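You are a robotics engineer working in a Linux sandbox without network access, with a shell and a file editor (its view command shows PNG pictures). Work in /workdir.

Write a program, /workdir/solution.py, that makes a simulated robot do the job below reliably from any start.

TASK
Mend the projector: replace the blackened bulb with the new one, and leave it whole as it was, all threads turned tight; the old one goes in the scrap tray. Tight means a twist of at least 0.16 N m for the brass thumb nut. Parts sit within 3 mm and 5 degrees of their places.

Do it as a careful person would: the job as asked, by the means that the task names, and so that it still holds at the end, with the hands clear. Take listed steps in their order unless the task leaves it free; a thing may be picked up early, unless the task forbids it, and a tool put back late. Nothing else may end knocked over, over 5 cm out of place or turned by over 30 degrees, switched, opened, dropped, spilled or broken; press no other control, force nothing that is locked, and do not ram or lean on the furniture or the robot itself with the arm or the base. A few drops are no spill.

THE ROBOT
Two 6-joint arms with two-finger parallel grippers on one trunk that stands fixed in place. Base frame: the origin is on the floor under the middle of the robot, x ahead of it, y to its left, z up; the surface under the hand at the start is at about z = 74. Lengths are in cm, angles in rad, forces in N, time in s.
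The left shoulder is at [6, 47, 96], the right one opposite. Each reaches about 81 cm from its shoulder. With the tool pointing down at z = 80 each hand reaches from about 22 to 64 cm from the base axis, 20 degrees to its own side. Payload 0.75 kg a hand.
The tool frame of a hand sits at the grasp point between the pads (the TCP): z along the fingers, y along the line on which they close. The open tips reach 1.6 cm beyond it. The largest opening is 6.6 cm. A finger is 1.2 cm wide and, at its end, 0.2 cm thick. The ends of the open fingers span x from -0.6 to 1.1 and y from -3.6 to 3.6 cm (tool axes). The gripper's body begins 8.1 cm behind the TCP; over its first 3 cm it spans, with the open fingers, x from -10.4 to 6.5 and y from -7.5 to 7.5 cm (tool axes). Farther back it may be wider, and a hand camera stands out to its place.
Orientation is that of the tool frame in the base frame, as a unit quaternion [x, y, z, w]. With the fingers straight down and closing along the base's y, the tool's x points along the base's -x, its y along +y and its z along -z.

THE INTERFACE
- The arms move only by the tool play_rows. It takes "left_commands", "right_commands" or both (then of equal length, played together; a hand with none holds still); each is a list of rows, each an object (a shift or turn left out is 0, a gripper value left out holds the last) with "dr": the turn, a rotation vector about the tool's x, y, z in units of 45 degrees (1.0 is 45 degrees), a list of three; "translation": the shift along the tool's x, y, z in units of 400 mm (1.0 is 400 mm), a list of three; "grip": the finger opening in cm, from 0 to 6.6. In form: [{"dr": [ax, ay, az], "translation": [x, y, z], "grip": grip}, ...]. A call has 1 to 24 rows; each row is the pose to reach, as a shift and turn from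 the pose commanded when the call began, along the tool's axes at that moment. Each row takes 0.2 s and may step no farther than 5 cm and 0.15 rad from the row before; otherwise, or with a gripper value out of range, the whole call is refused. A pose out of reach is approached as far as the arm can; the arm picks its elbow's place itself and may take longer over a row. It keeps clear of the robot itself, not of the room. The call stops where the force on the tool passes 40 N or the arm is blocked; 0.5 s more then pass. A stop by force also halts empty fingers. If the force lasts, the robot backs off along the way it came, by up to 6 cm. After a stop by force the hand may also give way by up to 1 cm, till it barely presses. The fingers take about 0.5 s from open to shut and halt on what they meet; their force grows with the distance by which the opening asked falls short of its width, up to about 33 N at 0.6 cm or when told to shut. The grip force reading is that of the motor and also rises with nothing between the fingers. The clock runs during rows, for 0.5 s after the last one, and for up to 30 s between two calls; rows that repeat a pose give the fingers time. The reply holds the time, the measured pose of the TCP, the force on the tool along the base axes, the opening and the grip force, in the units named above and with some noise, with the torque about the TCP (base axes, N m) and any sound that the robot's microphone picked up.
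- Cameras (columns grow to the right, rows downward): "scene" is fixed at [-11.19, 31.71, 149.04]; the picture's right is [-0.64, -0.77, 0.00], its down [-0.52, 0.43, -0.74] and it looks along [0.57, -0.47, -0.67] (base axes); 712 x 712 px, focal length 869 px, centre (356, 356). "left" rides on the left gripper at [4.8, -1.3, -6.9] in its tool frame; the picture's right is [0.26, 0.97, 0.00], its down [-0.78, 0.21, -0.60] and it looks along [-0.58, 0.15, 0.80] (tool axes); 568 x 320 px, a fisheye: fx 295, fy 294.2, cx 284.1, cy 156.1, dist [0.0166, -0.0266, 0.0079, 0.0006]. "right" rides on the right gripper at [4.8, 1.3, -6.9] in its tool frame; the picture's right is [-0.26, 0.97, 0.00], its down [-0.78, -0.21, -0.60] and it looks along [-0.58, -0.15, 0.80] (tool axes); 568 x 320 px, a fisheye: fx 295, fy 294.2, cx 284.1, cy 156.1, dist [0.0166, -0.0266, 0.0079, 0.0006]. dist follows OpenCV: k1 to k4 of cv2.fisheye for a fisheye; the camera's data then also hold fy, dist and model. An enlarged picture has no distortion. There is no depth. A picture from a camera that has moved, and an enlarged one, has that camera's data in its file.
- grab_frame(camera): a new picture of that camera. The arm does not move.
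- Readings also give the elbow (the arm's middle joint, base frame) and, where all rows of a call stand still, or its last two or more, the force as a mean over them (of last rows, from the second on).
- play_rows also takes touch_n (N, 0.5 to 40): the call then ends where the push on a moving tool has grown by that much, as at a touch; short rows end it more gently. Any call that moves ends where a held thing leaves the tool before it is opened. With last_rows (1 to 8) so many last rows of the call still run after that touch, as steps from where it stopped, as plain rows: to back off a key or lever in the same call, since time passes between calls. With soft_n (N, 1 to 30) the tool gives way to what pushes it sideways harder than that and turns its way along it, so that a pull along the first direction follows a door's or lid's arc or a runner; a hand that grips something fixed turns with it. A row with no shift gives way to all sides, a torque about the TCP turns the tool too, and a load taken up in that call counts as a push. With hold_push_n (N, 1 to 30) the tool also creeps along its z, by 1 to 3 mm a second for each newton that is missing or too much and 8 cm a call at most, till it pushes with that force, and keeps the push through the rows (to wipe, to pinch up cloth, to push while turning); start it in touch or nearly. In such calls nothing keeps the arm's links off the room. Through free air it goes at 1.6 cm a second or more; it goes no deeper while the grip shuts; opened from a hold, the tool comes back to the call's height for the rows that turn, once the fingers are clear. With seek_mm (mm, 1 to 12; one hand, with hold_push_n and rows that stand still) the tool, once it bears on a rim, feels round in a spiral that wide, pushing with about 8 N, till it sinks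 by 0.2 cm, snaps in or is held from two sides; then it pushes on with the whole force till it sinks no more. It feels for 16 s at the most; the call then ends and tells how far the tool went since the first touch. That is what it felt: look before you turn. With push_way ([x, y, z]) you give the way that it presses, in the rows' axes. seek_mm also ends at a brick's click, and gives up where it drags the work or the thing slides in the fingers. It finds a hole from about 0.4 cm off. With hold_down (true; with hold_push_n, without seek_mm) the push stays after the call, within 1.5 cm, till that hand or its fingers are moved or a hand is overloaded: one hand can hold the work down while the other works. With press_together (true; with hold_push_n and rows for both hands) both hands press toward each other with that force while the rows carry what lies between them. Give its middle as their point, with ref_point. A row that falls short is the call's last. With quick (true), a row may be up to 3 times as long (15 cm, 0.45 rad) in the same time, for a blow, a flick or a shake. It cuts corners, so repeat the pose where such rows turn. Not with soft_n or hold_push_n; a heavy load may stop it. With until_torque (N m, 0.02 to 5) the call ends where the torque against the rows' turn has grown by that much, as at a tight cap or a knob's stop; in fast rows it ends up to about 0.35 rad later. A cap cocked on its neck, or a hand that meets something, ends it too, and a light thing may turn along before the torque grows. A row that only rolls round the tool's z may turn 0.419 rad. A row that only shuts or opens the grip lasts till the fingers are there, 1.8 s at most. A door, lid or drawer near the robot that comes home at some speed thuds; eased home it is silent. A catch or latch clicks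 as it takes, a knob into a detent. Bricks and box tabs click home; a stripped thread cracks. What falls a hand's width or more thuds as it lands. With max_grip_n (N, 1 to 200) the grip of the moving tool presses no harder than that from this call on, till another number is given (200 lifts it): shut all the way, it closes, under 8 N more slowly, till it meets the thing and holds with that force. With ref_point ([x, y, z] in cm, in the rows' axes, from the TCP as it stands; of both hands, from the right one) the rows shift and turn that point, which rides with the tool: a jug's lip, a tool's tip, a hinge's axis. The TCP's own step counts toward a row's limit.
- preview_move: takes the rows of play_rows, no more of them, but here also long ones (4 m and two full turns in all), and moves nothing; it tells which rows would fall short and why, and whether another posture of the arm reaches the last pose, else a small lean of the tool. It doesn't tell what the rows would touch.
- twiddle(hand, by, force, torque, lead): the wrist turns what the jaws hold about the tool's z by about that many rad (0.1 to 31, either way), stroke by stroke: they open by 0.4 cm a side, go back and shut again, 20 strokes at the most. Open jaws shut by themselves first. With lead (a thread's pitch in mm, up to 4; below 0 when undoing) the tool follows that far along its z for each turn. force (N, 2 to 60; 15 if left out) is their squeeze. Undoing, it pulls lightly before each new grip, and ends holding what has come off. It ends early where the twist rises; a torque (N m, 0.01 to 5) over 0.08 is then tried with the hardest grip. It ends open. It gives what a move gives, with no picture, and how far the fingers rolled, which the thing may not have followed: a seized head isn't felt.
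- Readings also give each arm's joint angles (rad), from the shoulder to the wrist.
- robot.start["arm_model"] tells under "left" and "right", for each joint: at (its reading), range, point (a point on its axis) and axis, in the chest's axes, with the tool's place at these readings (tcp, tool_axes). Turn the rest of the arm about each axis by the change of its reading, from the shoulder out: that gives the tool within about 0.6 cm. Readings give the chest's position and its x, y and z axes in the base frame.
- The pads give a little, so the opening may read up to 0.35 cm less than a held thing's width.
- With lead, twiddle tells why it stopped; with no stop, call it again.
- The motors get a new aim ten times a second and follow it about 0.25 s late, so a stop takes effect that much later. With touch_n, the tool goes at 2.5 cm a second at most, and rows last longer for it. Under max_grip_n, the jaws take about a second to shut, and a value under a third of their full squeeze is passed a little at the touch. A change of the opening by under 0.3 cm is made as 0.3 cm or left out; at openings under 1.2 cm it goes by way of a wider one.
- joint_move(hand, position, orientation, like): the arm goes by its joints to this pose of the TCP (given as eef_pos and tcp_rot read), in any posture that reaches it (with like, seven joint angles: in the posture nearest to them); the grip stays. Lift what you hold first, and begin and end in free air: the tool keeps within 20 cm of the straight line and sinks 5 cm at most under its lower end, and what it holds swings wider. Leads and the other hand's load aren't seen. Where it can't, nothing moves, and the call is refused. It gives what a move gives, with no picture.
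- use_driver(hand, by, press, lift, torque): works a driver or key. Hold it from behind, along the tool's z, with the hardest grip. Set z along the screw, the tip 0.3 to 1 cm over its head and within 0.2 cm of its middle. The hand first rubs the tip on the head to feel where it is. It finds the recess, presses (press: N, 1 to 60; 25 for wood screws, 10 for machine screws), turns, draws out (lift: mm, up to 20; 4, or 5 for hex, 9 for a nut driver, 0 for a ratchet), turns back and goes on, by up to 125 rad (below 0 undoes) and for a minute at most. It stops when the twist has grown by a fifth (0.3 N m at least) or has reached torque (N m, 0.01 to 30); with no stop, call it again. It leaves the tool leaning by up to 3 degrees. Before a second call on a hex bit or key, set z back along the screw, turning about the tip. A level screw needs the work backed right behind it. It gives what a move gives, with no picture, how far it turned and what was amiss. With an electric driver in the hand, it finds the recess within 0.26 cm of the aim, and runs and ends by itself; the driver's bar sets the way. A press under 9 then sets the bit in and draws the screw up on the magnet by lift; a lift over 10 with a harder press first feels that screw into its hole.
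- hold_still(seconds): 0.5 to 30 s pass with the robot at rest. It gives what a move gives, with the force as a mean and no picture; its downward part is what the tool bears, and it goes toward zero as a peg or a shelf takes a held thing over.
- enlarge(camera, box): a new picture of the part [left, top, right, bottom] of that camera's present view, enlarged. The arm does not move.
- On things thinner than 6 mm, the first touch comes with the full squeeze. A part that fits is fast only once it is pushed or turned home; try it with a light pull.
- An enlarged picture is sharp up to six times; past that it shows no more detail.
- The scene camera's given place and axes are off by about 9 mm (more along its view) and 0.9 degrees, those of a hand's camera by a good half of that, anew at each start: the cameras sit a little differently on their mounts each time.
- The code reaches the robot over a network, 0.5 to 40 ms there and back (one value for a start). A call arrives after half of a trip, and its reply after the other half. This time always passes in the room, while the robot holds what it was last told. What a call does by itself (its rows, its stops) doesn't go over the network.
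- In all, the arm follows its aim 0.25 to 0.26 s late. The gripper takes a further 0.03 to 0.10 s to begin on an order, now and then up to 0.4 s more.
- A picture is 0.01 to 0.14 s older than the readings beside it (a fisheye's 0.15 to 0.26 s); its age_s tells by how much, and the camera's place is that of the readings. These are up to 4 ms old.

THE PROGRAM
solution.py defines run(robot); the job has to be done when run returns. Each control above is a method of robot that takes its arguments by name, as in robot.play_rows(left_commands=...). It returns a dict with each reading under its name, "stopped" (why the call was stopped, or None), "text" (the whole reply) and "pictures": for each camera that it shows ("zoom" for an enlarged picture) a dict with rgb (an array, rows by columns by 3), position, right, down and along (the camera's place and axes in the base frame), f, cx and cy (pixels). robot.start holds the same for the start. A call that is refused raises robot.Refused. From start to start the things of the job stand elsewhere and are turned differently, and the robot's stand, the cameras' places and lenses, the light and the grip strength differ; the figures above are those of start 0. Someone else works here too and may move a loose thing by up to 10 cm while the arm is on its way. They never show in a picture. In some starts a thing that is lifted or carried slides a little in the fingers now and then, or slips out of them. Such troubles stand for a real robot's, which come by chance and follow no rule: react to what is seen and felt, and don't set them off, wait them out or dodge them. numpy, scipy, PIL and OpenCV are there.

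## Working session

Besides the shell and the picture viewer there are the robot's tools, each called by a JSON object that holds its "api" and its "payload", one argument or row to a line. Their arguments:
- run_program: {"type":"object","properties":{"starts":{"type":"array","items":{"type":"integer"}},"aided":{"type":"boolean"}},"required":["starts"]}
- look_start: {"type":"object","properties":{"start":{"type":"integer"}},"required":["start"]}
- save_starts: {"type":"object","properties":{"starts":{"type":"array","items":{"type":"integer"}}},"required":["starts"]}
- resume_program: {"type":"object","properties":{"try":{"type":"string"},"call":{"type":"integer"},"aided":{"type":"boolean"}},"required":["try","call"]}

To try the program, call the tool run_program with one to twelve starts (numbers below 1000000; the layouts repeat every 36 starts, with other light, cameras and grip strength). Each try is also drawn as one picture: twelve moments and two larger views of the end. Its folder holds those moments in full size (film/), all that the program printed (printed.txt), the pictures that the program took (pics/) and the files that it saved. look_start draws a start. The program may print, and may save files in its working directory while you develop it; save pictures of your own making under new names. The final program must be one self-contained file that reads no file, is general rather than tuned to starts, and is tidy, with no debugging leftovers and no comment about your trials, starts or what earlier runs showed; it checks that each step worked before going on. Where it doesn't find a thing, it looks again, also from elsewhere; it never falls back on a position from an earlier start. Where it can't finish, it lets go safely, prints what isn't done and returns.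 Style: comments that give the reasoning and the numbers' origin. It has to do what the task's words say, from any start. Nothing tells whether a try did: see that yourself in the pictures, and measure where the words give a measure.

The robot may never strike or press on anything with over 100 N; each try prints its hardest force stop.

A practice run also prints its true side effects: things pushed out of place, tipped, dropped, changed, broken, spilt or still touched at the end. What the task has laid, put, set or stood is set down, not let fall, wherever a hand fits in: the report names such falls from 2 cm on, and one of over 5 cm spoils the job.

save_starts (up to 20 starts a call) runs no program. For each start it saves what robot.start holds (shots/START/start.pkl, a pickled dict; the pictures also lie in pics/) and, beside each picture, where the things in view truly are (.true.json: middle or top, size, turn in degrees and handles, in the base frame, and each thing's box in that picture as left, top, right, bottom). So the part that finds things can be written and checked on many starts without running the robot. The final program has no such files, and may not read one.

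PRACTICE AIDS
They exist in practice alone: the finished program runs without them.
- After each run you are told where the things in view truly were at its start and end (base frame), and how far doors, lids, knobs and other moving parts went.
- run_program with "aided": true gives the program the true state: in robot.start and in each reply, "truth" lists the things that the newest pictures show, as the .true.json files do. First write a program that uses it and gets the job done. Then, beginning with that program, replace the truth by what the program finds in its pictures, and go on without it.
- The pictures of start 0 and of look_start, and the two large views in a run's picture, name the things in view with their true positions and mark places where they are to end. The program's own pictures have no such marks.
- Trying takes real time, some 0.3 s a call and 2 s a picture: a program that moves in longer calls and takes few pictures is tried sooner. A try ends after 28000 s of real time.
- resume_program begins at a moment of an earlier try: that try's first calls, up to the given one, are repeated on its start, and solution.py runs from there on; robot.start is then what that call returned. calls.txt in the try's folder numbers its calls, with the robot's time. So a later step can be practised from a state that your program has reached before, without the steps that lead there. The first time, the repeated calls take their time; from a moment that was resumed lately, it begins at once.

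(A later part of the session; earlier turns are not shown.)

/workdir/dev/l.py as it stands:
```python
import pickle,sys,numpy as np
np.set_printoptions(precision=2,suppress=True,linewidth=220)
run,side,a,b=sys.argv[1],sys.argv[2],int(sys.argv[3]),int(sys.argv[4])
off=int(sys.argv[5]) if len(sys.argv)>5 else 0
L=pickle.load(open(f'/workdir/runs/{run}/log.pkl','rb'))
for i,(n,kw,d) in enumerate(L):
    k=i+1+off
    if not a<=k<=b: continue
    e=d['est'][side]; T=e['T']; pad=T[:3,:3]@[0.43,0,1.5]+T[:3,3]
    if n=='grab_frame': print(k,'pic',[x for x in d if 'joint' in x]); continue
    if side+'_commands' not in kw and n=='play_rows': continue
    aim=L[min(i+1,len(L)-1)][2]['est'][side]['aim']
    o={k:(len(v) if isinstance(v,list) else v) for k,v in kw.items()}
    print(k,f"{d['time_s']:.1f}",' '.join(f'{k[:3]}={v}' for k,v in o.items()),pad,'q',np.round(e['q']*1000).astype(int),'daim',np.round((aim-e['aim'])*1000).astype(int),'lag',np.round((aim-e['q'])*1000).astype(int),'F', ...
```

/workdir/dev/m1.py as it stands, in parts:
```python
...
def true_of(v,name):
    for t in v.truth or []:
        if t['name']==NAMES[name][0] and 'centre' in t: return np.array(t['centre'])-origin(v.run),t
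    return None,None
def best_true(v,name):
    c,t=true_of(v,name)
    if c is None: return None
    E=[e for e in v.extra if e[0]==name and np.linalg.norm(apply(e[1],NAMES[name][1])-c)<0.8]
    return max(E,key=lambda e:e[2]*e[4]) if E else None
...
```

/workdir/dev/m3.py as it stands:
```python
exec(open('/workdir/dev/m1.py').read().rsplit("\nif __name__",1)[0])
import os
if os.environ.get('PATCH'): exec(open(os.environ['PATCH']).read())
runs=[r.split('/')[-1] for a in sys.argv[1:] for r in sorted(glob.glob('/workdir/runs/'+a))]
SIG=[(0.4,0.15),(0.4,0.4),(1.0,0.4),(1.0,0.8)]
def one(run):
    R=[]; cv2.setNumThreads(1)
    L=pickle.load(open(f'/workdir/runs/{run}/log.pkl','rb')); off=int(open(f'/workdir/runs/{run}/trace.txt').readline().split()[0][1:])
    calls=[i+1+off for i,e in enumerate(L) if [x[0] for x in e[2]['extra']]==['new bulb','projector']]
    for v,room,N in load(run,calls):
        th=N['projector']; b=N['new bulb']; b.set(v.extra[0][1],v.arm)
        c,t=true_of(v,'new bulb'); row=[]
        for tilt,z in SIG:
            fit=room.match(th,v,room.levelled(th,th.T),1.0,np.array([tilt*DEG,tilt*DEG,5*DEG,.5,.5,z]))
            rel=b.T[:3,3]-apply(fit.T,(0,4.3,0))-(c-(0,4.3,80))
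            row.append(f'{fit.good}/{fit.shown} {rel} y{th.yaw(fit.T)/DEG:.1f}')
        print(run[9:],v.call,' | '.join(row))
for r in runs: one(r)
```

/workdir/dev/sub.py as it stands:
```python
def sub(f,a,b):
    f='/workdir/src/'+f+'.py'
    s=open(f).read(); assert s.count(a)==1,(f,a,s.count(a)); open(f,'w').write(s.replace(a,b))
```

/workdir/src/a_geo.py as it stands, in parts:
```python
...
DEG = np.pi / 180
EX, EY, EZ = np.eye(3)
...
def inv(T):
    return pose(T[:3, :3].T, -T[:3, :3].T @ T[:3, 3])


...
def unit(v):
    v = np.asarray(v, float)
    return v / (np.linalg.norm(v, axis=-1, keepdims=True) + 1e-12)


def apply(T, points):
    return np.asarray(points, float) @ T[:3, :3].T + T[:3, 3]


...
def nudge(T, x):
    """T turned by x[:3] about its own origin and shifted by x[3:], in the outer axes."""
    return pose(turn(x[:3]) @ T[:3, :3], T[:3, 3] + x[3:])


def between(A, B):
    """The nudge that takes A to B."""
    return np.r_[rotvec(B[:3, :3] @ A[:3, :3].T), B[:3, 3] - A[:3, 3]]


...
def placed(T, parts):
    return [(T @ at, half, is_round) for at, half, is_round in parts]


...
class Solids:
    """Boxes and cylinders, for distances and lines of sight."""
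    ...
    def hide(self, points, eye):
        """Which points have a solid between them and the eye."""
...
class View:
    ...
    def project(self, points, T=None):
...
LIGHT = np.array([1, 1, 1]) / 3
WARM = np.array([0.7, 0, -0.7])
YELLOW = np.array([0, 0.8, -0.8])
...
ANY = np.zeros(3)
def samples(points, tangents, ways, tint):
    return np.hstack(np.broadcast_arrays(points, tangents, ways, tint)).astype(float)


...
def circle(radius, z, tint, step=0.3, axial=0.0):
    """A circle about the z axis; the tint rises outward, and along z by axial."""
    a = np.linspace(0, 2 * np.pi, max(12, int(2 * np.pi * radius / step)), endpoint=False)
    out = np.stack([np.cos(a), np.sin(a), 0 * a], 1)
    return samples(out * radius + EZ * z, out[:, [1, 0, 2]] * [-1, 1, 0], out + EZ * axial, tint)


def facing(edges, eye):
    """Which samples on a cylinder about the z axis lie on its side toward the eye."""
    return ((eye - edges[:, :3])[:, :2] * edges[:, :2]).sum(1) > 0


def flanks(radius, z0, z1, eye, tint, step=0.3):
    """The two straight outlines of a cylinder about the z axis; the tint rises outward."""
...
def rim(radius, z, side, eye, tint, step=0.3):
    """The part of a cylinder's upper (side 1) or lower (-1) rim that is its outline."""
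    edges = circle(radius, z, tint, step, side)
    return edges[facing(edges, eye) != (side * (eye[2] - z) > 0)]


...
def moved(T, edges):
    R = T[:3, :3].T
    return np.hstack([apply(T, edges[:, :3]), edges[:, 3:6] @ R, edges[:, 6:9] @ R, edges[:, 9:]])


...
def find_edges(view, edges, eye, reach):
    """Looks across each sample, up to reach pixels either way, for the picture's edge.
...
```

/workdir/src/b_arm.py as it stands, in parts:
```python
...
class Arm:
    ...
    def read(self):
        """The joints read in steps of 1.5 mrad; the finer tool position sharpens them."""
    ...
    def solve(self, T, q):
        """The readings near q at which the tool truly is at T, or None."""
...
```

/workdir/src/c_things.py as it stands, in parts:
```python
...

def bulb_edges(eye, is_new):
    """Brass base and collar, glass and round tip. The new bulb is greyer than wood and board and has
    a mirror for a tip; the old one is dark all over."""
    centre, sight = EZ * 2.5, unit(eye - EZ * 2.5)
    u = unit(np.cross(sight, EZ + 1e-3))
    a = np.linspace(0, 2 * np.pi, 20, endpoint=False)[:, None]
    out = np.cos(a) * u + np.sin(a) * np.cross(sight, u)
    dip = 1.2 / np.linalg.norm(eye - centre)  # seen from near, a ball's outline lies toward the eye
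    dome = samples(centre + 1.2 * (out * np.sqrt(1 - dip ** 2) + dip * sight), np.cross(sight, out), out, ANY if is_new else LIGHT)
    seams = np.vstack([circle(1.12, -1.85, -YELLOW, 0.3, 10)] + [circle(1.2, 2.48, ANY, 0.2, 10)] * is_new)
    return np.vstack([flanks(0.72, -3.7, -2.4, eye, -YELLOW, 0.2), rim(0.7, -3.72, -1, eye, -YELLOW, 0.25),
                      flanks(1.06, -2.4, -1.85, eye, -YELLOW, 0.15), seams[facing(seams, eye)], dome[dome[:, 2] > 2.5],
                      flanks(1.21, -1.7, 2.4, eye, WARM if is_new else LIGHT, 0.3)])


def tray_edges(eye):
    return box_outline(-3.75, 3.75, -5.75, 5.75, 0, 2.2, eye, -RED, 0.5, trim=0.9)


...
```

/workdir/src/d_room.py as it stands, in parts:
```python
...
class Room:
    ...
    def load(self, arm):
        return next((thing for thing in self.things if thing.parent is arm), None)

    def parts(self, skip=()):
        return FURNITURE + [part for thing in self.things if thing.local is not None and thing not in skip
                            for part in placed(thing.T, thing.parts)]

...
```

View /workdir/pics/a.jpg

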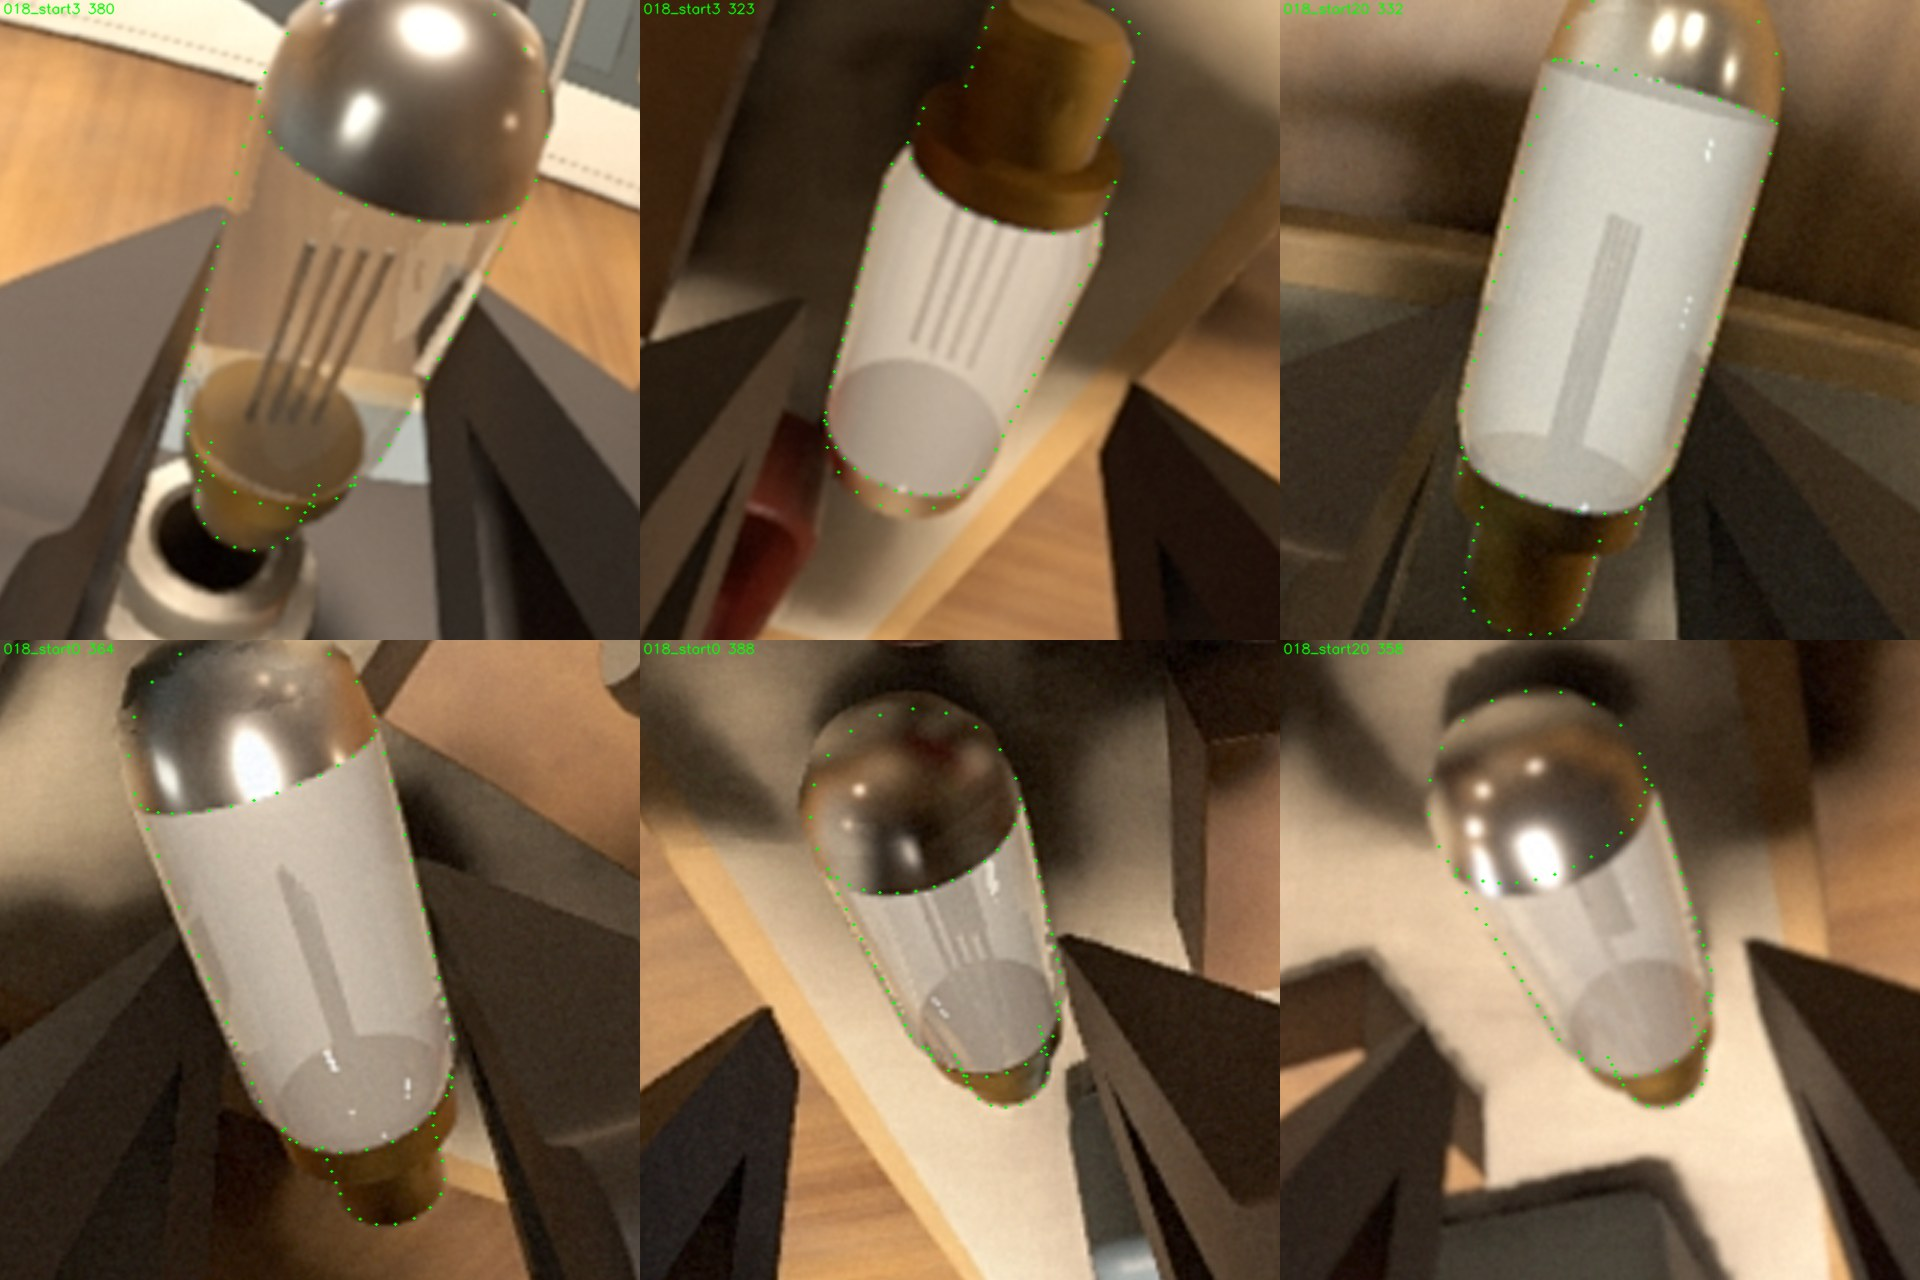

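```bash
cd /workdir; cat > dev/m6.py <<'E'
exec(open('/workdir/dev/m1.py').read().rsplit("\nif __name__",1)[0])
KEYS='zc rd zs rs rg zk rk zl rl rb zb'.split()
P0=np.array([2.55,1.24,2.25,1.23,1.22,-1.85,1.1,-2.4,1.08,0.72,-3.72])
def model(eye,p):
    zc,rd,zs,rs,rg,zk,rk,zl,rl,rb,zb=p
    centre, sight = EZ * zc, unit(eye - EZ * 2.5)
    u = unit(np.cross(sight, EZ + 1e-3)); a = np.linspace(0, 2 * np.pi, 40, endpoint=False)[:, None]
    out = np.cos(a) * u + np.sin(a) * np.cross(sight, u); dip = 1.24 / np.linalg.norm(eye - EZ*2.5)
    d=out * np.sqrt(1 - dip ** 2) + dip * sight
    dome = samples(centre + rd * d, np.cross(sight, out), out, ANY)[d[:,2]>0.05]
    def sc(E,r,z=None,z0=None):
        E=E.copy(); E[:,:2]=unit(E[:,:2])*r
        if z is not None: E[:,2]=z
        return E
    c=circle(1.2,0,ANY,0.15,10); c=c[facing(c,eye)]
    k=circle(1.1,0,-YELLOW,0.15,10); k=k[facing(k,eye)]
    return [dome,sc(c,rs,zs),sc(flanks(1.22,-1.3,2.1,eye,WARM,0.3),rg),sc(k,rk,zk),sc(flanks(1.08,-2.4,-1.85,eye,-YELLOW,0.1),rl),
            sc(flanks(0.72,-3.7,-2.5,eye,-YELLOW,0.15),rb),sc(rim(0.72,-3.72,-1,eye,-YELLOW,0.15),rb,zb)]
D=[]
for run in [r.split('/')[-1] for r in sorted(glob.glob('/workdir/runs/01[678]*'))]:
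    L=pickle.load(open(f'/workdir/runs/{run}/log.pkl','rb'))
    if not open(f'/workdir/runs/{run}/trace.txt').readline().startswith('[0'): continue
    calls=[i+1 for i,e in enumerate(L) if any(x[0]=='new bulb' for x in e[2]['extra'])]
    for v,room,N in load(run,calls):
        e=best_true(v,'new bulb')
        if e is None or np.linalg.norm(e[1][:3,3]-v.T[:3,3])>17: continue
        c,t=true_of(v,'new bulb'); D.append(dict(v=v,T=e[1],T0=e[1],c=c,room=room,th=N['new bulb'],kind=e[5]))
print(len(D))
p=P0.copy()
for it,reach in enumerate((6,5,4,3,3,2.5,2)):
    A=np.zeros((len(p),len(p))); g=np.zeros(len(p)); keep=[]
    for d in D:
        v,T=d['v'],d['T']; eye=apply(inv(T),v.T[:3,3]); parts=model(eye,p); W=moved(T,np.vstack(parts))
        vis=~Solids(d['room'].parts([d['th']])+placed(T,d['th'].parts)).hide(W[:,:3],v.T[:3,3])
        m,n,ok,seen=find_edges(v,W,v.T,reach); ok&=vis
        def res(x):
            X=nudge(T,x[:6]); return ((v.project(apply(X,np.vstack(model(eye,p+x[6:]))[:,:3]))-m)*n).sum(1)[ok]
        z=np.zeros(6+len(p)); r=res(z); J=np.stack([(res(z+e*1e-4)-r)/1e-4 for e in np.eye(len(z))],1)
        s=max(.8,reach*.35); w=1/(1+(r/s)**2)**2/s**2
        H=(J*w[:,None]).T@J; b=(J*w[:,None]).T@r
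        H[3:6,3:6]+=np.eye(3)/.15**2; b[3:6]+=(T[:3,3]-d['c'])/.15**2; H[:3,:3]+=np.eye(3)/(2*DEG)**2; b[:3]+=between(d['T0'],T)[:3]/(2*DEG)**2
        Hi=np.linalg.inv(H[:6,:6]); A+=H[6:,6:]-H[6:,:6]@Hi@H[:6,6:]; g+=b[6:]-H[6:,:6]@Hi@b[:6]; keep.append((Hi,H[:6,6:],b[:6],(np.abs(r)<1).sum()/max(1,(seen&vis).sum())))
    dp=-np.linalg.solve(A+np.eye(len(p))/.3**2,g) if it>0 else 0*p; p=p+dp
    for d,(Hi,B,b,_) in zip(D,keep): d['T']=nudge(d['T'],-Hi@(b+B@dp))
    print(reach,' '.join(f'{k} {x:.2f}' for k,x in zip(KEYS,p)),'share %.2f'%np.mean([k[3] for k in keep]))
E=np.array([d['T'][:3,:3].T@(d['T'][:3,3]-d['c']) for d in D]); up=np.array([d['T'][2,2]>.9 for d in D])
print('axial err lying',E[~up,2].mean(),E[~up,2].std(),'upright',E[up,2].mean(),E[up,2].std())
E
OMP_NUM_THREADS=1 python3 dev/m6.py
```

```text
113
6 zc 2.55 rd 1.24 zs 2.25 rs 1.23 rg 1.22 zk -1.85 rk 1.10 zl -2.40 rl 1.08 rb 0.72 zb -3.72 share 0.41
5 zc 2.65 rd 1.21 zs 2.35 rs 1.24 rg 1.23 zk -1.82 rk 1.09 zl -2.40 rl 1.08 rb 0.72 zb -3.68 share 0.51
4 zc 2.66 rd 1.20 zs 2.37 rs 1.25 rg 1.24 zk -1.82 rk 1.09 zl -2.40 rl 1.08 rb 0.72 zb -3.68 share 0.59
3 zc 2.67 rd 1.20 zs 2.39 rs 1.25 rg 1.25 zk -1.83 rk 1.08 zl -2.40 rl 1.08 rb 0.72 zb -3.68 share 0.65
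3 zc 2.67 rd 1.20 zs 2.39 rs 1.25 rg 1.25 zk -1.83 rk 1.08 zl -2.40 rl 1.08 rb 0.72 zb -3.68 share 0.67
2.5 zc 2.68 rd 1.20 zs 2.40 rs 1.25 rg 1.25 zk -1.83 rk 1.08 zl -2.40 rl 1.08 rb 0.72 zb -3.68 share 0.69
2 zc 2.68 rd 1.20 zs 2.40 rs 1.25 rg 1.25 zk -1.83 rk 1.08 zl -2.40 rl 1.08 rb 0.72 zb -3.68 share 0.70
axial err lying -0.046610691745943275 0.1206083426037158 upright 0.09564603547566006 0.13321221850030468
```

```bash
cd /workdir; python3 - <<'E'
s=open('dev/m6.py').read()
s=s.replace("KEYS='zc rd","KEYS='h rd").replace("P0=np.array([2.55,1.24,2.25,1.23,1.22,-1.85,1.1,-2.4,1.08,0.72,-3.72])","P0=np.array([1.45,1.25,2.38,1.25,1.25,-1.83,1.08,-2.4,1.08,0.72,-3.68])")
s=s.replace("centre, sight = EZ * zc, unit(eye - EZ * 2.5)","S=np.array([1,1,1.16]); e2=(eye-EZ*2.4)/S; sight=unit(e2)")
s=s.replace("dip = 1.24 / np.linalg.norm(eye - EZ*2.5)","dip=1.25/np.linalg.norm(e2)")
s=s.replace("dome = samples(centre + rd * d, np.cross(sight, out), out, ANY)","dome = samples(EZ*zs + d*[rd,rd,zc], np.cross(sight, out)*S, out, ANY)")
s=s.replace("(6,5,4,3,3,2.5,2)","(6,5,4,3,3,2.5,2,2,2)")
open('dev/m7.py','w').write(s)
E
OMP_NUM_THREADS=1 python3 dev/m7.py
```

```text
113
6 h 1.45 rd 1.25 zs 2.38 rs 1.25 rg 1.25 zk -1.83 rk 1.08 zl -2.40 rl 1.08 rb 0.72 zb -3.68 share 0.39
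5 h 1.43 rd 1.23 zs 2.47 rs 1.25 rg 1.25 zk -1.82 rk 1.08 zl -2.40 rl 1.08 rb 0.72 zb -3.65 share 0.57
4 h 1.43 rd 1.23 zs 2.48 rs 1.24 rg 1.25 zk -1.82 rk 1.08 zl -2.40 rl 1.08 rb 0.72 zb -3.65 share 0.69
3 h 1.44 rd 1.23 zs 2.48 rs 1.24 rg 1.25 zk -1.83 rk 1.08 zl -2.40 rl 1.08 rb 0.72 zb -3.65 share 0.73
3 h 1.44 rd 1.23 zs 2.48 rs 1.24 rg 1.25 zk -1.83 rk 1.08 zl -2.40 rl 1.08 rb 0.72 zb -3.66 share 0.74
2.5 h 1.45 rd 1.23 zs 2.48 rs 1.24 rg 1.25 zk -1.83 rk 1.08 zl -2.40 rl 1.08 rb 0.72 zb -3.66 share 0.75
2 h 1.45 rd 1.23 zs 2.48 rs 1.24 rg 1.25 zk -1.83 rk 1.08 zl -2.40 rl 1.08 rb 0.72 zb -3.66 share 0.77
2 h 1.46 rd 1.23 zs 2.48 rs 1.24 rg 1.25 zk -1.83 rk 1.08 zl -2.40 rl 1.08 rb 0.72 zb -3.66 share 0.77
2 h 1.46 rd 1.23 zs 2.48 rs 1.24 rg 1.25 zk -1.83 rk 1.08 zl -2.40 rl 1.08 rb 0.72 zb -3.66 share 0.77
axial err lying -0.044623505066416845 0.11355237445910463 upright 0.09165430571579421 0.10976048770591867
```

```bash
cd /workdir; python3 - <<'E'
exec(open('dev/sub.py').read())
s=open('src/c_things.py').read()
a=s.index('def bulb_edges'); b=s.index('def tray_edges')
new='''def bulb_edges(eye, is_new):
    """Brass base and collar, glass and oval tip. The new bulb is greyer than wood and board and has
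    a mirror for a tip; the old one is dark all over."""
    centre, radii = EZ * 2.35, np.array([1.235, 1.235, 1.45])
    far = (eye - centre) / radii  # the eye, as if the tip were a ball of radius 1
    sight, dip = unit(far), 1 / np.linalg.norm(far)  # seen from near, a ball's outline lies toward the eye
    u = unit(np.cross(sight, EZ + 1e-3))
    a = np.linspace(0, 2 * np.pi, 24, endpoint=False)[:, None]
    out = np.cos(a) * u + np.sin(a) * np.cross(sight, u)
    dome = samples(centre + radii * (out * np.sqrt(1 - dip ** 2) + dip * sight), radii * np.cross(sight, out), out, ANY if is_new else LIGHT)
    seams = np.vstack([circle(1.08, -1.95, -YELLOW, 0.3, 10)] + [circle(1.24, 2.35, ANY, 0.2, 10)] * is_new)
    return np.vstack([flanks(0.72, -3.8, -2.5, eye, -YELLOW, 0.2), rim(0.72, -3.78, -1, eye, -YELLOW, 0.25),
                      flanks(1.08, -2.5, -1.95, eye, -YELLOW, 0.15), seams[facing(seams, eye)], dome[dome[:, 2] > centre[2]],
                      flanks(1.24, -1.6, 2.3, eye, WARM if is_new else LIGHT, 0.3)])


'''
open('dev/old_bulb.py','w').write(s[a:b])
open('src/c_things.py','w').write(s[:a]+new+s[b:])
E
export OMP_NUM_THREADS=1
for k in "new bulb:match" "new bulb:load" "old bulb:match"; do for p in dev/old_bulb.py ""; do TOP=0 PATCH=$p python3 dev/m2.py "${k%:*}" ${k#*:} '01[678]*'; done; done
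sed -i "s/b.set(v.extra\[0\]\[1\],v.arm)/b.set(v.extra[0][1],v.arm); room.sight_load(v,v.arm); room.sight_load(v,v.arm)/" dev/m3.py; python3 dev/m3.py '018_start*'
```

```text
47 ok 46 median share 0.85 mean [ 0.19 -0.33  0.02] sd [1.96 2.23 0.23] max [13.43 15.39  1.49]
47 ok 46 median share 0.91 mean [ 0.25 -0.33  0.03] sd [1.98 2.22 0.22] max [13.6  15.36  1.4 ]
69 ok 69 median share 0.85 mean [ 0.03 -0.01  0.15] sd [0.14 0.14 0.14] max [0.5  0.5  0.46]
69 ok 69 median share 0.90 mean [0.08 0.01 0.12] sd [0.15 0.13 0.24] max [0.49 0.46 1.39]
12 ok 7 median share 0.70 mean [-0.14 -0.07 -0.05] sd [1.01 0.43 0.06] max [2.04 1.32 0.18]
12 ok 7 median share 0.66 mean [ 0.02  0.12 -0.04] sd [0.85 0.58 0.05] max [1.84 1.58 0.1 ]
0 410 74/82 [ 0.02 -0.01  0.12] y-2.2 | 74/83 [ 0.02 -0.    0.09] y-2.2 | 73/83 [ 0.02 -0.    0.08] y-2.1 | 74/83 [0.01 0.   0.06] y-2.1
0 419 79/87 [-0.02 -0.02  0.24] y-2.5 | 77/87 [-0.03 -0.01  0.2 ] y-2.5 | 78/87 [-0.03 -0.01  0.2 ] y-2.4 | 78/87 [-0.03 -0.01  0.18] y-2.3
20 383 64/77 [-0.04 -0.06  0.22] y-1.2 | 62/78 [-0.06 -0.02  0.06] y-0.9 | 63/76 [-0.07 -0.02  0.04] y-0.8 | 54/74 [-0.07 -0.05  0.04] y-1.8
3 380 49/59 [ 0.02 -0.05  0.2 ] y-1.0 | 41/62 [-0.18  0.07  0.3 ] y-2.4 | 38/60 [-0.17  0.06  0.29] y-2.5 | 40/62 [-0.2   0.1   0.33] y-2.4
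3 395 41/63 [-0.3   0.17  0.34] y-0.3 | 30/59 [-0.3   0.03  0.35] y-4.3 | 48/63 [-0.37  0.17  0.62] y-0.1 | 47/63 [-0.38  0.15  0.68] y0.1
3 406 40/59 [-0.19  0.01  0.26] y-3.1 | 40/60 [-0.14  0.02  0.04] y-1.2 | 40/60 [-0.15  0.03  0.11] y-0.3 | 38/60 [-0.11  0.02 -0.03] y-0.1
3 421 43/63 [-0.18  0.04  0.27] y-3.4 | 43/63 [-0.18  0.04  0.26] y-3.3 | 44/63 [-0.17  0.04  0.25] y-3.4 | 43/63 [-0.17  0.03  0.25] y-3.4
3 434 51/63 [-0.21  0.07  0.3 ] y-2.6 | 50/63 [-0.2   0.07  0.28] y-2.5 | 50/63 [-0.2   0.05  0.27] y-3.2 | 50/63 [-0.19  0.05  0.24] y-3.1
```

```bash
cd /workdir; for s in 3 0 20 2 7 4; do echo == $s; sed -n '/===== 2/,/===== 4/p' runs/018_start$s/trace.txt | grep -E "pull|spun|STOP|TROUBLE" | tail -n +5 | sed 's/  */ /g; s/lag.*twist/tw/; s/TRUE//' | cut -c1-125 | head -17; done
```

```text
== 3
[126 277s] spun left 2.844 tw -0.022 F [-0.8 0.6 2.2] w 2.55 pad [0. 0.06 0.67]  [ 0. 0. 90.4] y96 t0 err [
[134 293s] spun left -0.955 tw -0.059 F [ 3.9 -1.8 1.2] w 2.55 pad [ 0.02 -0.02 0.64]  [ 0. 0. 90.4] y-156 t0 err
[136 296s] pull False [91.68, 92.0, 91.99]  [ 0. 0. 90.4] y-156 t0 err [ 0.02 -0.01 -0.09]
[137 300s] spun left 0.948 tw -0.029 F [ 2.2 -2.5 3.5] w 2.56 pad [-0.08 -0. 0.91]  [ 0. 0. 90.5] y-48 t0 err 
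[139 304s] pull False [91.97, 92.4, 92.33]  [ 0. 0. 90.5] y-48 t0 err [ 0.02 -0.01 -0.16]
[140 308s] spun left 2.850 tw -0.039 F [-0.4 0.6 0.9] w 2.55 pad [ 0.08 -0.14 1.25]  [ 0. 0. 90.5] y61 t0 err [
[141 311s] STOP play_rows stopped in row 7 (left hand): the held thing left the tool; the commanded pose is now the measured 
[141 311s] TROUBLE the left arm was stopped in row 7 (left hand): the held thing left the tool; the commanded pose is now the
[163 356s] spun left 2.854 tw 0.010 F [ 1.8 -1.4 -0.9] w 2.51 pad [-0.04 0.02 0.81]  [ 0. 0. 90.6] y20 t1 err [
[171 372s] spun left -0.946 tw -0.002 F [-2.9 3.1 0.7] w 2.52 pad [0.04 0.14 0.72]  [ 0. -0.1 90.6] y128 t1 err 
[172 374s] pull True [91.93, 91.94, 93.35]  [ 0. -0.1 91.9] y128 t1 err [ 0.02 0.06 -0. ]
== 0
[106 239s] spun left 2.845 tw -0.039 F [ 2.7 -4. 2.6] w 2.53 pad [ 0.01 -0.05 0.72]  [ 0. -0.1 90.4] y87 t0 err [
[114 255s] spun left -0.951 tw -0.052 F [-1. 1.9 0.5] w 2.53 pad [-0.03 0.07 0.77]  [ 0. -0.1 90.4] y-164 t0 err
[115 257s] STOP play_rows stopped in row 7 (left hand): the held thing left the tool; the commanded pose is now the measured 
[115 257s] TROUBLE the left arm was stopped in row 7 (left hand): the held thing left the tool; the commanded pose is now the
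[138 294s] spun left -0.956 tw -0.054 F [ 1. -1.3 0.7] w 2.53 pad [-0.04 0.13 0.69]  [ 0. -0.1 90.5] y-59 t0 err 
[139 296s] pull True [91.79, 91.85, 92.55]  [ 0. -0.1 90.5] y-59 t0 err [ 0.1 -0.04 0.64]
[140 297s] STOP play_rows stopped in row 4 (left hand): the held thing left the tool; the commanded pose is now the measured 
[140 297s] TROUBLE the left arm was stopped in row 4 (left hand): the held thing left the tool; the commanded pose is now the
[160 334s] spun left 2.840 tw -0.056 F [ 0.6 -1.4 1.9] w 2.48 pad [0.05 0.03 0.91]  [ 0. -0.1 90.5] y-91 t0 err 
[170 358s] spun left 2.845 tw -0.022 F [ 3. -4.4 1.3] w 2.52 pad [0.06 0.07 0.63]  [-0.1 -0.1 90.6] y-124 t1 err
[178 379s] spun left 2.843 tw -0.031 F [-1.8 3.4 -0.1] w 2.53 pad [0.1 0.03 0.88]  [-0.1 -0.1 90.6] y-158 t0 err
[188 403s] spun left 2.847 tw -0.041 F [0.1 0.9 0. ] w 2.55 pad [0.03 0.08 0.76]  [-0.1 0. 90.6] y169 t0 err 
[196 419s] spun left -0.949 tw -0.001 F [-1.5 0.6 0.6] w 2.55 pad [0.07 0.24 0.68]  [-0.1 0. 90.6] y-85 t1 err 
[197 421s] pull True [91.89, 91.89, 92.76]  [-0.2 0.1 91.4] y-85 t1 err [ 0.13 -0.22 -0.04]
== 20
[112 255s] spun left 2.841 tw -0.034 F [ 2.1 -2.1 2.2] w 2.55 pad [-0.03 0.07 0.81]  [ 0. 0. 90.4] y97 t0 err [
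[119 270s] spun left -0.955 tw 0.018 F [-0.6 -0.1 1.4] w 2.55 pad [0.03 0.1 0.75]  [ 0. 0. 90.4] y-155 t0 err
[120 272s] pull True [91.85, 91.87, 92.44]  [ 0. 0. 90.4] y-155 t0 err [-0. -0.07 0.56]
[121 275s] STOP play_rows stopped in row 5 (left hand): the held thing left the tool; the commanded pose is now the measured 
[121 275s] TROUBLE the left arm was stopped in row 5 (left hand): the held thing left the tool; the commanded pose is now the
[141 312s] spun left 2.840 tw -0.044 F [ 2.1 -1.7 1.4] w 2.44 pad [-0.03 0.02 0.72]  [ 0. 0. 90.5] y167 t0 err 
[149 333s] spun left 2.846 tw -0.001 F [-2. 2.6 2.8] w 2.44 pad [ 0.06 -0.14 0.73]  [ 0.1 -0.1 90.6] y134 t0 err 
[158 356s] spun left 2.848 tw -0.019 F [-1.4 1.3 0. ] w 2.49 pad [-0.15 0.09 0.78]  [ 0. -0.1 90.6] y102 t0 err 
[166 377s] spun left 2.848 tw 0.015 F [-2.2 1.3 0.1] w 2.55 pad [-0.06 -0.03 0.74]  [ 0. -0.1 90.6] y70 t0 err [
[174 394s] spun left -0.956 tw 0.022 F [ 2.9 -2.9 -0.4] w 2.55 pad [-0.02 -0.04 0.59]  [ 0. 0. 90.6] y180 t1 err 
[175 396s] pull True [91.74, 91.78, 92.83]  [-0.1 0.1 91.6] y180 t1 err [ 0.1 -0.18 -0.1 ]
== 2
[106 237s] spun left 2.850 tw -0.047 F [ 1. -0.8 1. ] w 2.52 pad [ 0.02 -0.04 0.65]  [ 0. 0. 90.4] y91 t0 err [
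[114 253s] spun left -0.962 tw -0.050 F [-0.2 0.3 0.1] w 2.54 pad [-0. 0.07 0.57]  [ 0. 0. 90.4] y-161 t0 err
[115 256s] pull True [91.63, 91.67, 92.37]  [ 0. 0. 90.4] y-161 t0 err [ 0.06 -0.01 0.67]
[116 258s] STOP play_rows stopped in row 5 (left hand): the held thing left the tool; the commanded pose is now the measured 
[116 258s] TROUBLE the left arm was stopped in row 5 (left hand): the held thing left the tool; the commanded pose is now the
== 7
[106 244s] spun left 2.847 tw -0.071 F [-4.2 4.2 0.2] w 2.54 pad [-0.06 0.06 0.61]  [ 0.1 -0.1 90.4] y92 t0 err [
[114 261s] spun left -0.946 tw -0.027 F [ 2.2 -1.8 6. ] w 2.54 pad [-0. 0. 0.74]  [ 0.1 -0.1 90.4] y-159 t0 err
[115 263s] STOP play_rows stopped in row 7 (left hand): the held thing left the tool; the commanded pose is now the measured 
[115 263s] TROUBLE the left arm was stopped in row 7 (left hand): the held thing left the tool; the commanded pose is now the
[139 306s] spun left 2.847 tw 0.002 F [ 2.6 -2.9 5.3] w 2.54 pad [-0.07 0.08 0.71]  [ 0.1 -0.1 90.5] y160 t0 err 
[145 319s] spun left -0.949 tw -0.002 F [-10.1 10.1 0.9] w 2.54 pad [0. 0.05 0.56]  [ 0.1 -0.1 90.5] y-92 t0 err 
[146 321s] pull True [91.79, 91.8, 92.55]  [ 0. -0.1 90.5] y-92 t0 err [ 0.1 -0.06 0.76]
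[147 323s] STOP play_rows stopped in row 4 (left hand): the held thing left the tool; the commanded pose is now the measured 
[147 323s] TROUBLE the left arm was stopped in row 4 (left hand): the held thing left the tool; the commanded pose is now the
[179 396s] TROUBLE the nut is nowhere to be seen
[209 466s] TROUBLE the nut is nowhere to be seen
[239 536s] TROUBLE the nut is nowhere to be seen
== 4
[103 237s] spun left 2.845 tw -0.010 F [ 0.2 -1.1 -0.8] w 2.5 pad [-0.23 0.08 0.3 ]  [-0.1 0. 90.4] y127 t0 err 
[114 258s] spun left -0.953 tw 0.017 F [ 1.5 -1.1 -0.2] w 2.52 pad [-0.03 0.16 0.94]  [-0.1 0. 90.4] y-122 t0 err
[116 262s] pull False [92.16, 92.41, 92.38]  [-0.1 0. 90.4] y-120 t0 err [ 0.11 -0.09 0.08]
[117 266s] spun left 0.953 tw 0.003 F [-5.9 6.2 -5.1] w 2.5 pad [-0.27 0.05 1.3 ]  [-0.1 0. 90.5] y-11 t0 err 
[118 268s] STOP play_rows stopped in row 6 (left hand): the held thing left the tool; the commanded pose is now the measured 
[118 268s] TROUBLE the left arm was stopped in row 6 (left hand): the held thing left the tool; the commanded pose is now the
[125 287s] TROUBLE the right arm fell short of [-0.3 -0.6 95.4]
[147 318s] spun right 0.949 tw -0.073 F [-2.3 -2. -0.2] w 2.51 pad [ 0. -0.07 0.06]  [-0.1 0. 90.5] y104 t0 err 
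[149 321s] pull False [91.28, 91.44, 91.43]  [-0.1 0. 90.5] y104 t0 err [ 0.02 0.03 -0.02]
[150 325s] spun right -0.942 tw -0.044 F [ 6.9 8.7 -0.2] w 2.52 pad [ 0.01 -0.22 0.17]  [-0.1 0. 90.5] y-147 t0 err
[152 328s] pull False [91.42, 91.5, 91.48]  [-0.1 0. 90.5] y-147 t0 err [ 0.02 0.03 -0.02]
[153 332s] spun right -2.848 tw -0.034 F [-6.8 -9.3 -2.4] w 2.48 pad [ 0.09 -0.02 0.73]  [-0.1 -0.1 91.1] y-37 t3 err 
[155 336s] pull False [91.94, 92.39, 91.7]  [-0.1 -0.2 90.9] y-38 t3 err [ 0.02 0.23 -0.42]
[162 351s] spun right 0.948 tw -0.015 F [5. 6.5 3.6] w 2.52 pad [0.08 0.16 1.06]  [ 0. 0.2 91. ] y77 t7 err [
[163 354s] pull True [91.89, 92.37, 93.09]  [ 0. 0.1 91.7] y78 t5 err [-0.11 -0.09 -0.46]
[163 354s] TROUBLE the right arm cannot reach [ 0.3 -0.1 95.3]
```

```bash
cd /workdir; python3 dev/l.py 018_start2 left 111 116 | cut -c1-250; python3 dev/l.py 018_start3 left 133 141 | cut -c1-250;  python3 - <<'E'
import pickle
L=pickle.load(open('/workdir/runs/018_start2/log.pkl','rb'))
print(L[115][2]['text'][:900])
E
```

```text
111 246.0 lef=4 [ 0.15 -0.2  90.63] q [  951   626  1107   -12  1411 -2847] daim [ -4   0 -15  11   6   4] lag [-7 -5  5  6 -4  0] F [-2.3, 4.9, -1.9] Mz -0.03 w 4.22 0.0 
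112 247.3 lef=4 [ 0.09 -0.02 90.15] q [  951   626  1122   -15  1400 -2841] daim [ 1  0 17 -7 -7  4] lag [-5 -5  6  2 -1 -1] F [0.2, 0.4, 0.2] Mz 0.01 w 4.22 0.1 
113 249.5 lef=2 max=12.0 [ 0.1  -0.03 90.12] q [  951   627  1122   -16  1399 -2841] daim [0 0 0 0 0 0] lag [-6 -5  6  3  0 -1] F [-0.6, 1.4, -0.6] Mz 0.01 w 2.54 9.8 
114 253.4 lef=17 [ 0.06  0.06 90.16] q [ 950  627 1122   -3 1374 -962] daim [   1    0   -1    7  -29 1891] lag [-4 -5  6 -3 -4 11] F [-0.2, 0.3, 0.1] Mz -0.05 w 2.54 9.2 
115 255.9 lef=7 [ 0.08  0.24 90.86] q [ 947  626 1098   -2 1409 -965] daim [  0 -26 -30   5  38 -13] lag [ -1 -31  -1   1  -1   2] F [1.5, -2.4, -7.7] Mz 0.03 w 2.54 9.7 
116 257.9 lef=7 [ 0.13  0.41 92.97] q [ 944  616 1045   -2 1478 -965] daim [ -2  21 -53  -2  70  -1] lag [0 0 0 0 0 0] F [0.1, -0.3, -1.0] Mz 0.0 w 0.0 0.0 stopped in row 5 (left hand): the held thing left the tool; the commanded pose is now the meas
133 289.2 lef=2 max=12.0 [ 0.02  0.02 90.15] q [  719   501  1335     6  1370 -2845] daim [0 0 0 0 0 0] lag [  0 -27  -1   9  -5  -1] F [2.3, -1.5, 1.1] Mz -0.05 w 2.55 9.5 
134 293.2 lef=17 [ 0.03 -0.03 90.17] q [ 720  501 1334   17 1340 -955] daim [   0    7    0    7  -31 1897] lag [  0 -20   1   5  -6   6] F [3.9, -1.8, 1.2] Mz -0.06 w 2.55 9.1 
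135 295.1 lef=7 [-0.01  0.08 90.49] q [ 719  501 1323   16 1360 -955] daim [  0 -17 -26   1  39  -4] lag [  1 -37 -14   6  13   1] F [5.5, -3.9, -9.3] Mz -0.01 w 2.56 10.2 
136 296.3 lef=3 [ 0.03  0.06 90.48] q [ 719  492 1337   16 1340 -953] daim [  2  18  33   0 -38  -2] lag [  3 -11   5   7  -5  -2] F [2.6, -1.4, 5.2] Mz -0.02 w 2.56 9.9 
137 300.2 lef=17 [-0.06 -0.01 90.46] q [ 718  492 1339  -10 1339  948] daim [  -3    0    0  -30    7 1906] lag [  1 -10   3   3   3   3] F [2.2, -2.5, 3.5] Mz -0.03 w 2.56 9.9 
138 302.7 lef=7 [-0.23 -0.02 90.9 ] q [ 720  492 1323  -10 1365  946] daim [ -1 -27 -28   3  30  -4] lag [ -2 -37  -9   6   7   1] F [5.1, -3.4, -7.9] Mz 0.01 w 2.55 9.4 
139 304.4 lef=6 [-0.18 -0.07 90.82] q [ 721  483 1341  -10 1341  946] daim [ -4  17  33   0 -38   1] lag [ -7 -11   6   6  -7   3] F [3.0, -2.4, 4.9] Mz 0.0 w 2.55 10.7 
140 308.4 lef=17 [ 0.1  -0.15 90.83] q [ 721  483 1341   -5 1359 2850] daim [   4    0   -1    8   25 1902] lag [ -3 -11   5   8   0   1] F [-0.4, 0.6, 0.9] Mz -0.04 w 2.55 10.1 
141 310.9 lef=7 [ 0.04 -0.06 92.08] q [ 720  469 1321   -5 1393 2850] daim [  2  -4 -25  -8  34  -1] lag [0 0 0 0 0 0] F [-1.9, 1.1, -0.5] Mz -0.01 w 0.0 0.1 stopped in row 7 (left hand): the held thing left the tool; the commanded pose is now the me
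time_s: 257.9
left_eef_pos: [36.61, 4.79, 94.35]
left_tcp_rot: [0.816, 0.579, 0.001, 0.001]
left_contact_force: [0.1, -0.3, -1.0]
left_wrist_torque: [0.09, -0.03, 0.0]
left_gripper_width: 0.0
left_finger_force: 0.0
left_joint angles: [0.944, 0.616, 0.0, 1.045, -0.003, 1.478, -0.965]
left_elbow: [18.99, 28.99, 116.99]
right_eef_pos: [27.44, -47.81, 106.14]
right_tcp_rot: [0.021, 0.999, 0.024, 0.013]
right_contact_force: [-0.6, -0.2, 0.5]
right_wrist_torque: [0.05, -0.01, -0.02]
right_gripper_width: 6.6
right_finger_force: 0.0
right_joint angles: [-0.086, -0.496, 0.0, 2.037, 0.051, 1.578, -0.044]
right_elbow: [-3.0, -46.2, 125.19]
left joints allow a turn about the tool's z of: [2.094, -4.014]
chest position: [-0.0, -0.01, 96.01]
chest axes: [[1.0, 0.0, 0.0], [0.0, 1.0, 0.0], [0.0, 0.0, 1.0]]
stopped in row 5 (left hand): the held thing left the tool; the commanded pose is now the measured
```

```bash
cd /workdir; python3 dev/l.py 018_start4 right 119 132 | cut -c1-250; python3 - <<'E'
import pickle
L=pickle.load(open('/workdir/runs/018_start4/log.pkl','rb'))
for i in (123,124): print(L[i][2]['text'][-420:]); print()
E
sed -n '/===== 2/,$p' runs/018_start4/trace.txt | grep -E "travel" | cut -c1-200 | head
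```

```text
121 271.9 rig=3 [-16.16 -47.95 104.51] q [ -73 -502 2047   17 1586  -31] daim [-1  3 -5  0 -3  1] lag [ 5 -3 -5 -9  4  2] F [-1.1, -0.1, -0.9] Mz -0.02 w 6.6 0.0 
124 282.8 rig=18 [  1.43 -30.71 105.52] q [ 404  135 1368   -3 1570 1337] daim [ 477  638 -674  -15  -26 1369] lag [ 5 -3  0 -4 -6  4] F [-5.3, -2.1, -2.2] Mz 0.01 w 6.6 0.2 
125 286.7 rig=17 [ 0.43  0.2  93.98] q [ 927  862  572  -24 1574 2848] daim [ 518  730 -796  -17    9 1507] lag [0 0 0 0 0 0] F [-7.5, -9.7, -4.2] Mz 0.05 w 6.6 0.0 
128 289.9 rig=3 [ 0.12  0.59 93.94] q [ 935  862  574  -26 1567 2864] daim [  6 -20  14   4 -14   8] lag [ -2 -20  12   5  -7  -8] F [5.0, 7.9, 2.1] Mz 0.04 w 6.6 0.0 
129 292.2 rig=8 [-0.4   0.47 93.47] q [ 937  826  658  -14 1520 2868] daim [ -3 -37  66  15 -32   0] lag [ -7 -21  -6   8   8 -13] F [9.1, 12.8, 2.9] Mz 0.0 w 6.6 0.1 
130 pic []
131 294.1 rig=2 [-0.32  0.4  93.49] q [ 933  826  658   -9 1520 2864] daim [0 0 0 0 0 0] lag [ -3 -21  -6   3   8  -9] F [8.0, 10.7, 0.7] Mz -0.02 w 4.2 0.0 
132 295.8 rig=6 [-0.05 -0.14 92.94] q [ 924  852  623   -8 1559 2848] daim [-11  53 -40  -2  37 -18] lag [ -4   6 -12   0   6 -11] F [-7.1, -9.7, -3.4] Mz -0.04 w 4.2 0.0 
, 0.893, 0.025, 0.024]
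right_contact_force: [-5.3, -2.1, -2.2]
right_wrist_torque: [-0.01, 0.09, 0.01]
right_gripper_width: 6.6
right_finger_force: 0.2
right_joint angles: [0.405, 0.134, 0.0, 1.368, -0.003, 1.571, 1.337]
right_elbow: [15.12, -43.09, 124.9]
right joints allow a turn about the tool's z of: [1.571, -4.363]
chest position: [-0.0, -0.0, 96.0]
chest axes: [[1.0, 0.0, 0.0], [0.0, 1.0, 0.0], [0.0, 0.0, 1.0]]

rce: [-7.5, -9.7, -4.2]
right_mean force: [-6.95, -9.29, -2.39]
right_wrist_torque: [0.11, -0.06, 0.05]
right_gripper_width: 6.6
right_finger_force: 0.0
right_joint angles: [0.927, 0.862, 0.0, 0.572, -0.024, 1.574, 2.848]
right_elbow: [22.01, -25.7, 110.98]
right joints allow a turn about the tool's z of: [0.175, -5.76]
chest position: [-0.0, -0.0, 96.0]
chest axes: [[1.0, 0.0, 0.0], [0.0, 1.0, 0.0], [0.0, 0.0, 1.0]]

[45 104s] travel right [-15.48 -48.19 105.96] q [-0.07 -0.5   2.05  0.02  1.59 -0.03] err [-0.31  0.16  0.14] 0.1s
[47 112s] travel left [-0.47  0.41 94.83] q [ 0.92  0.84  0.64 -0.01  1.55 -2.85] err [-0.03 -0.19 -0.35] 0.1s
[123 278s] travel left [-15.03  48.44 105.42] q [-0.09 -0.51  2.05  0.03  1.61 -0.1 ] err [-0.33 -0.19  0.17] 0.1s
[129 292s] travel right [-0.25 -0.63 95.4 ] q [ 0.94  0.83  0.66 -0.01  1.52  2.87] err [-0.41  0.55 -0.49] 0.0s
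```

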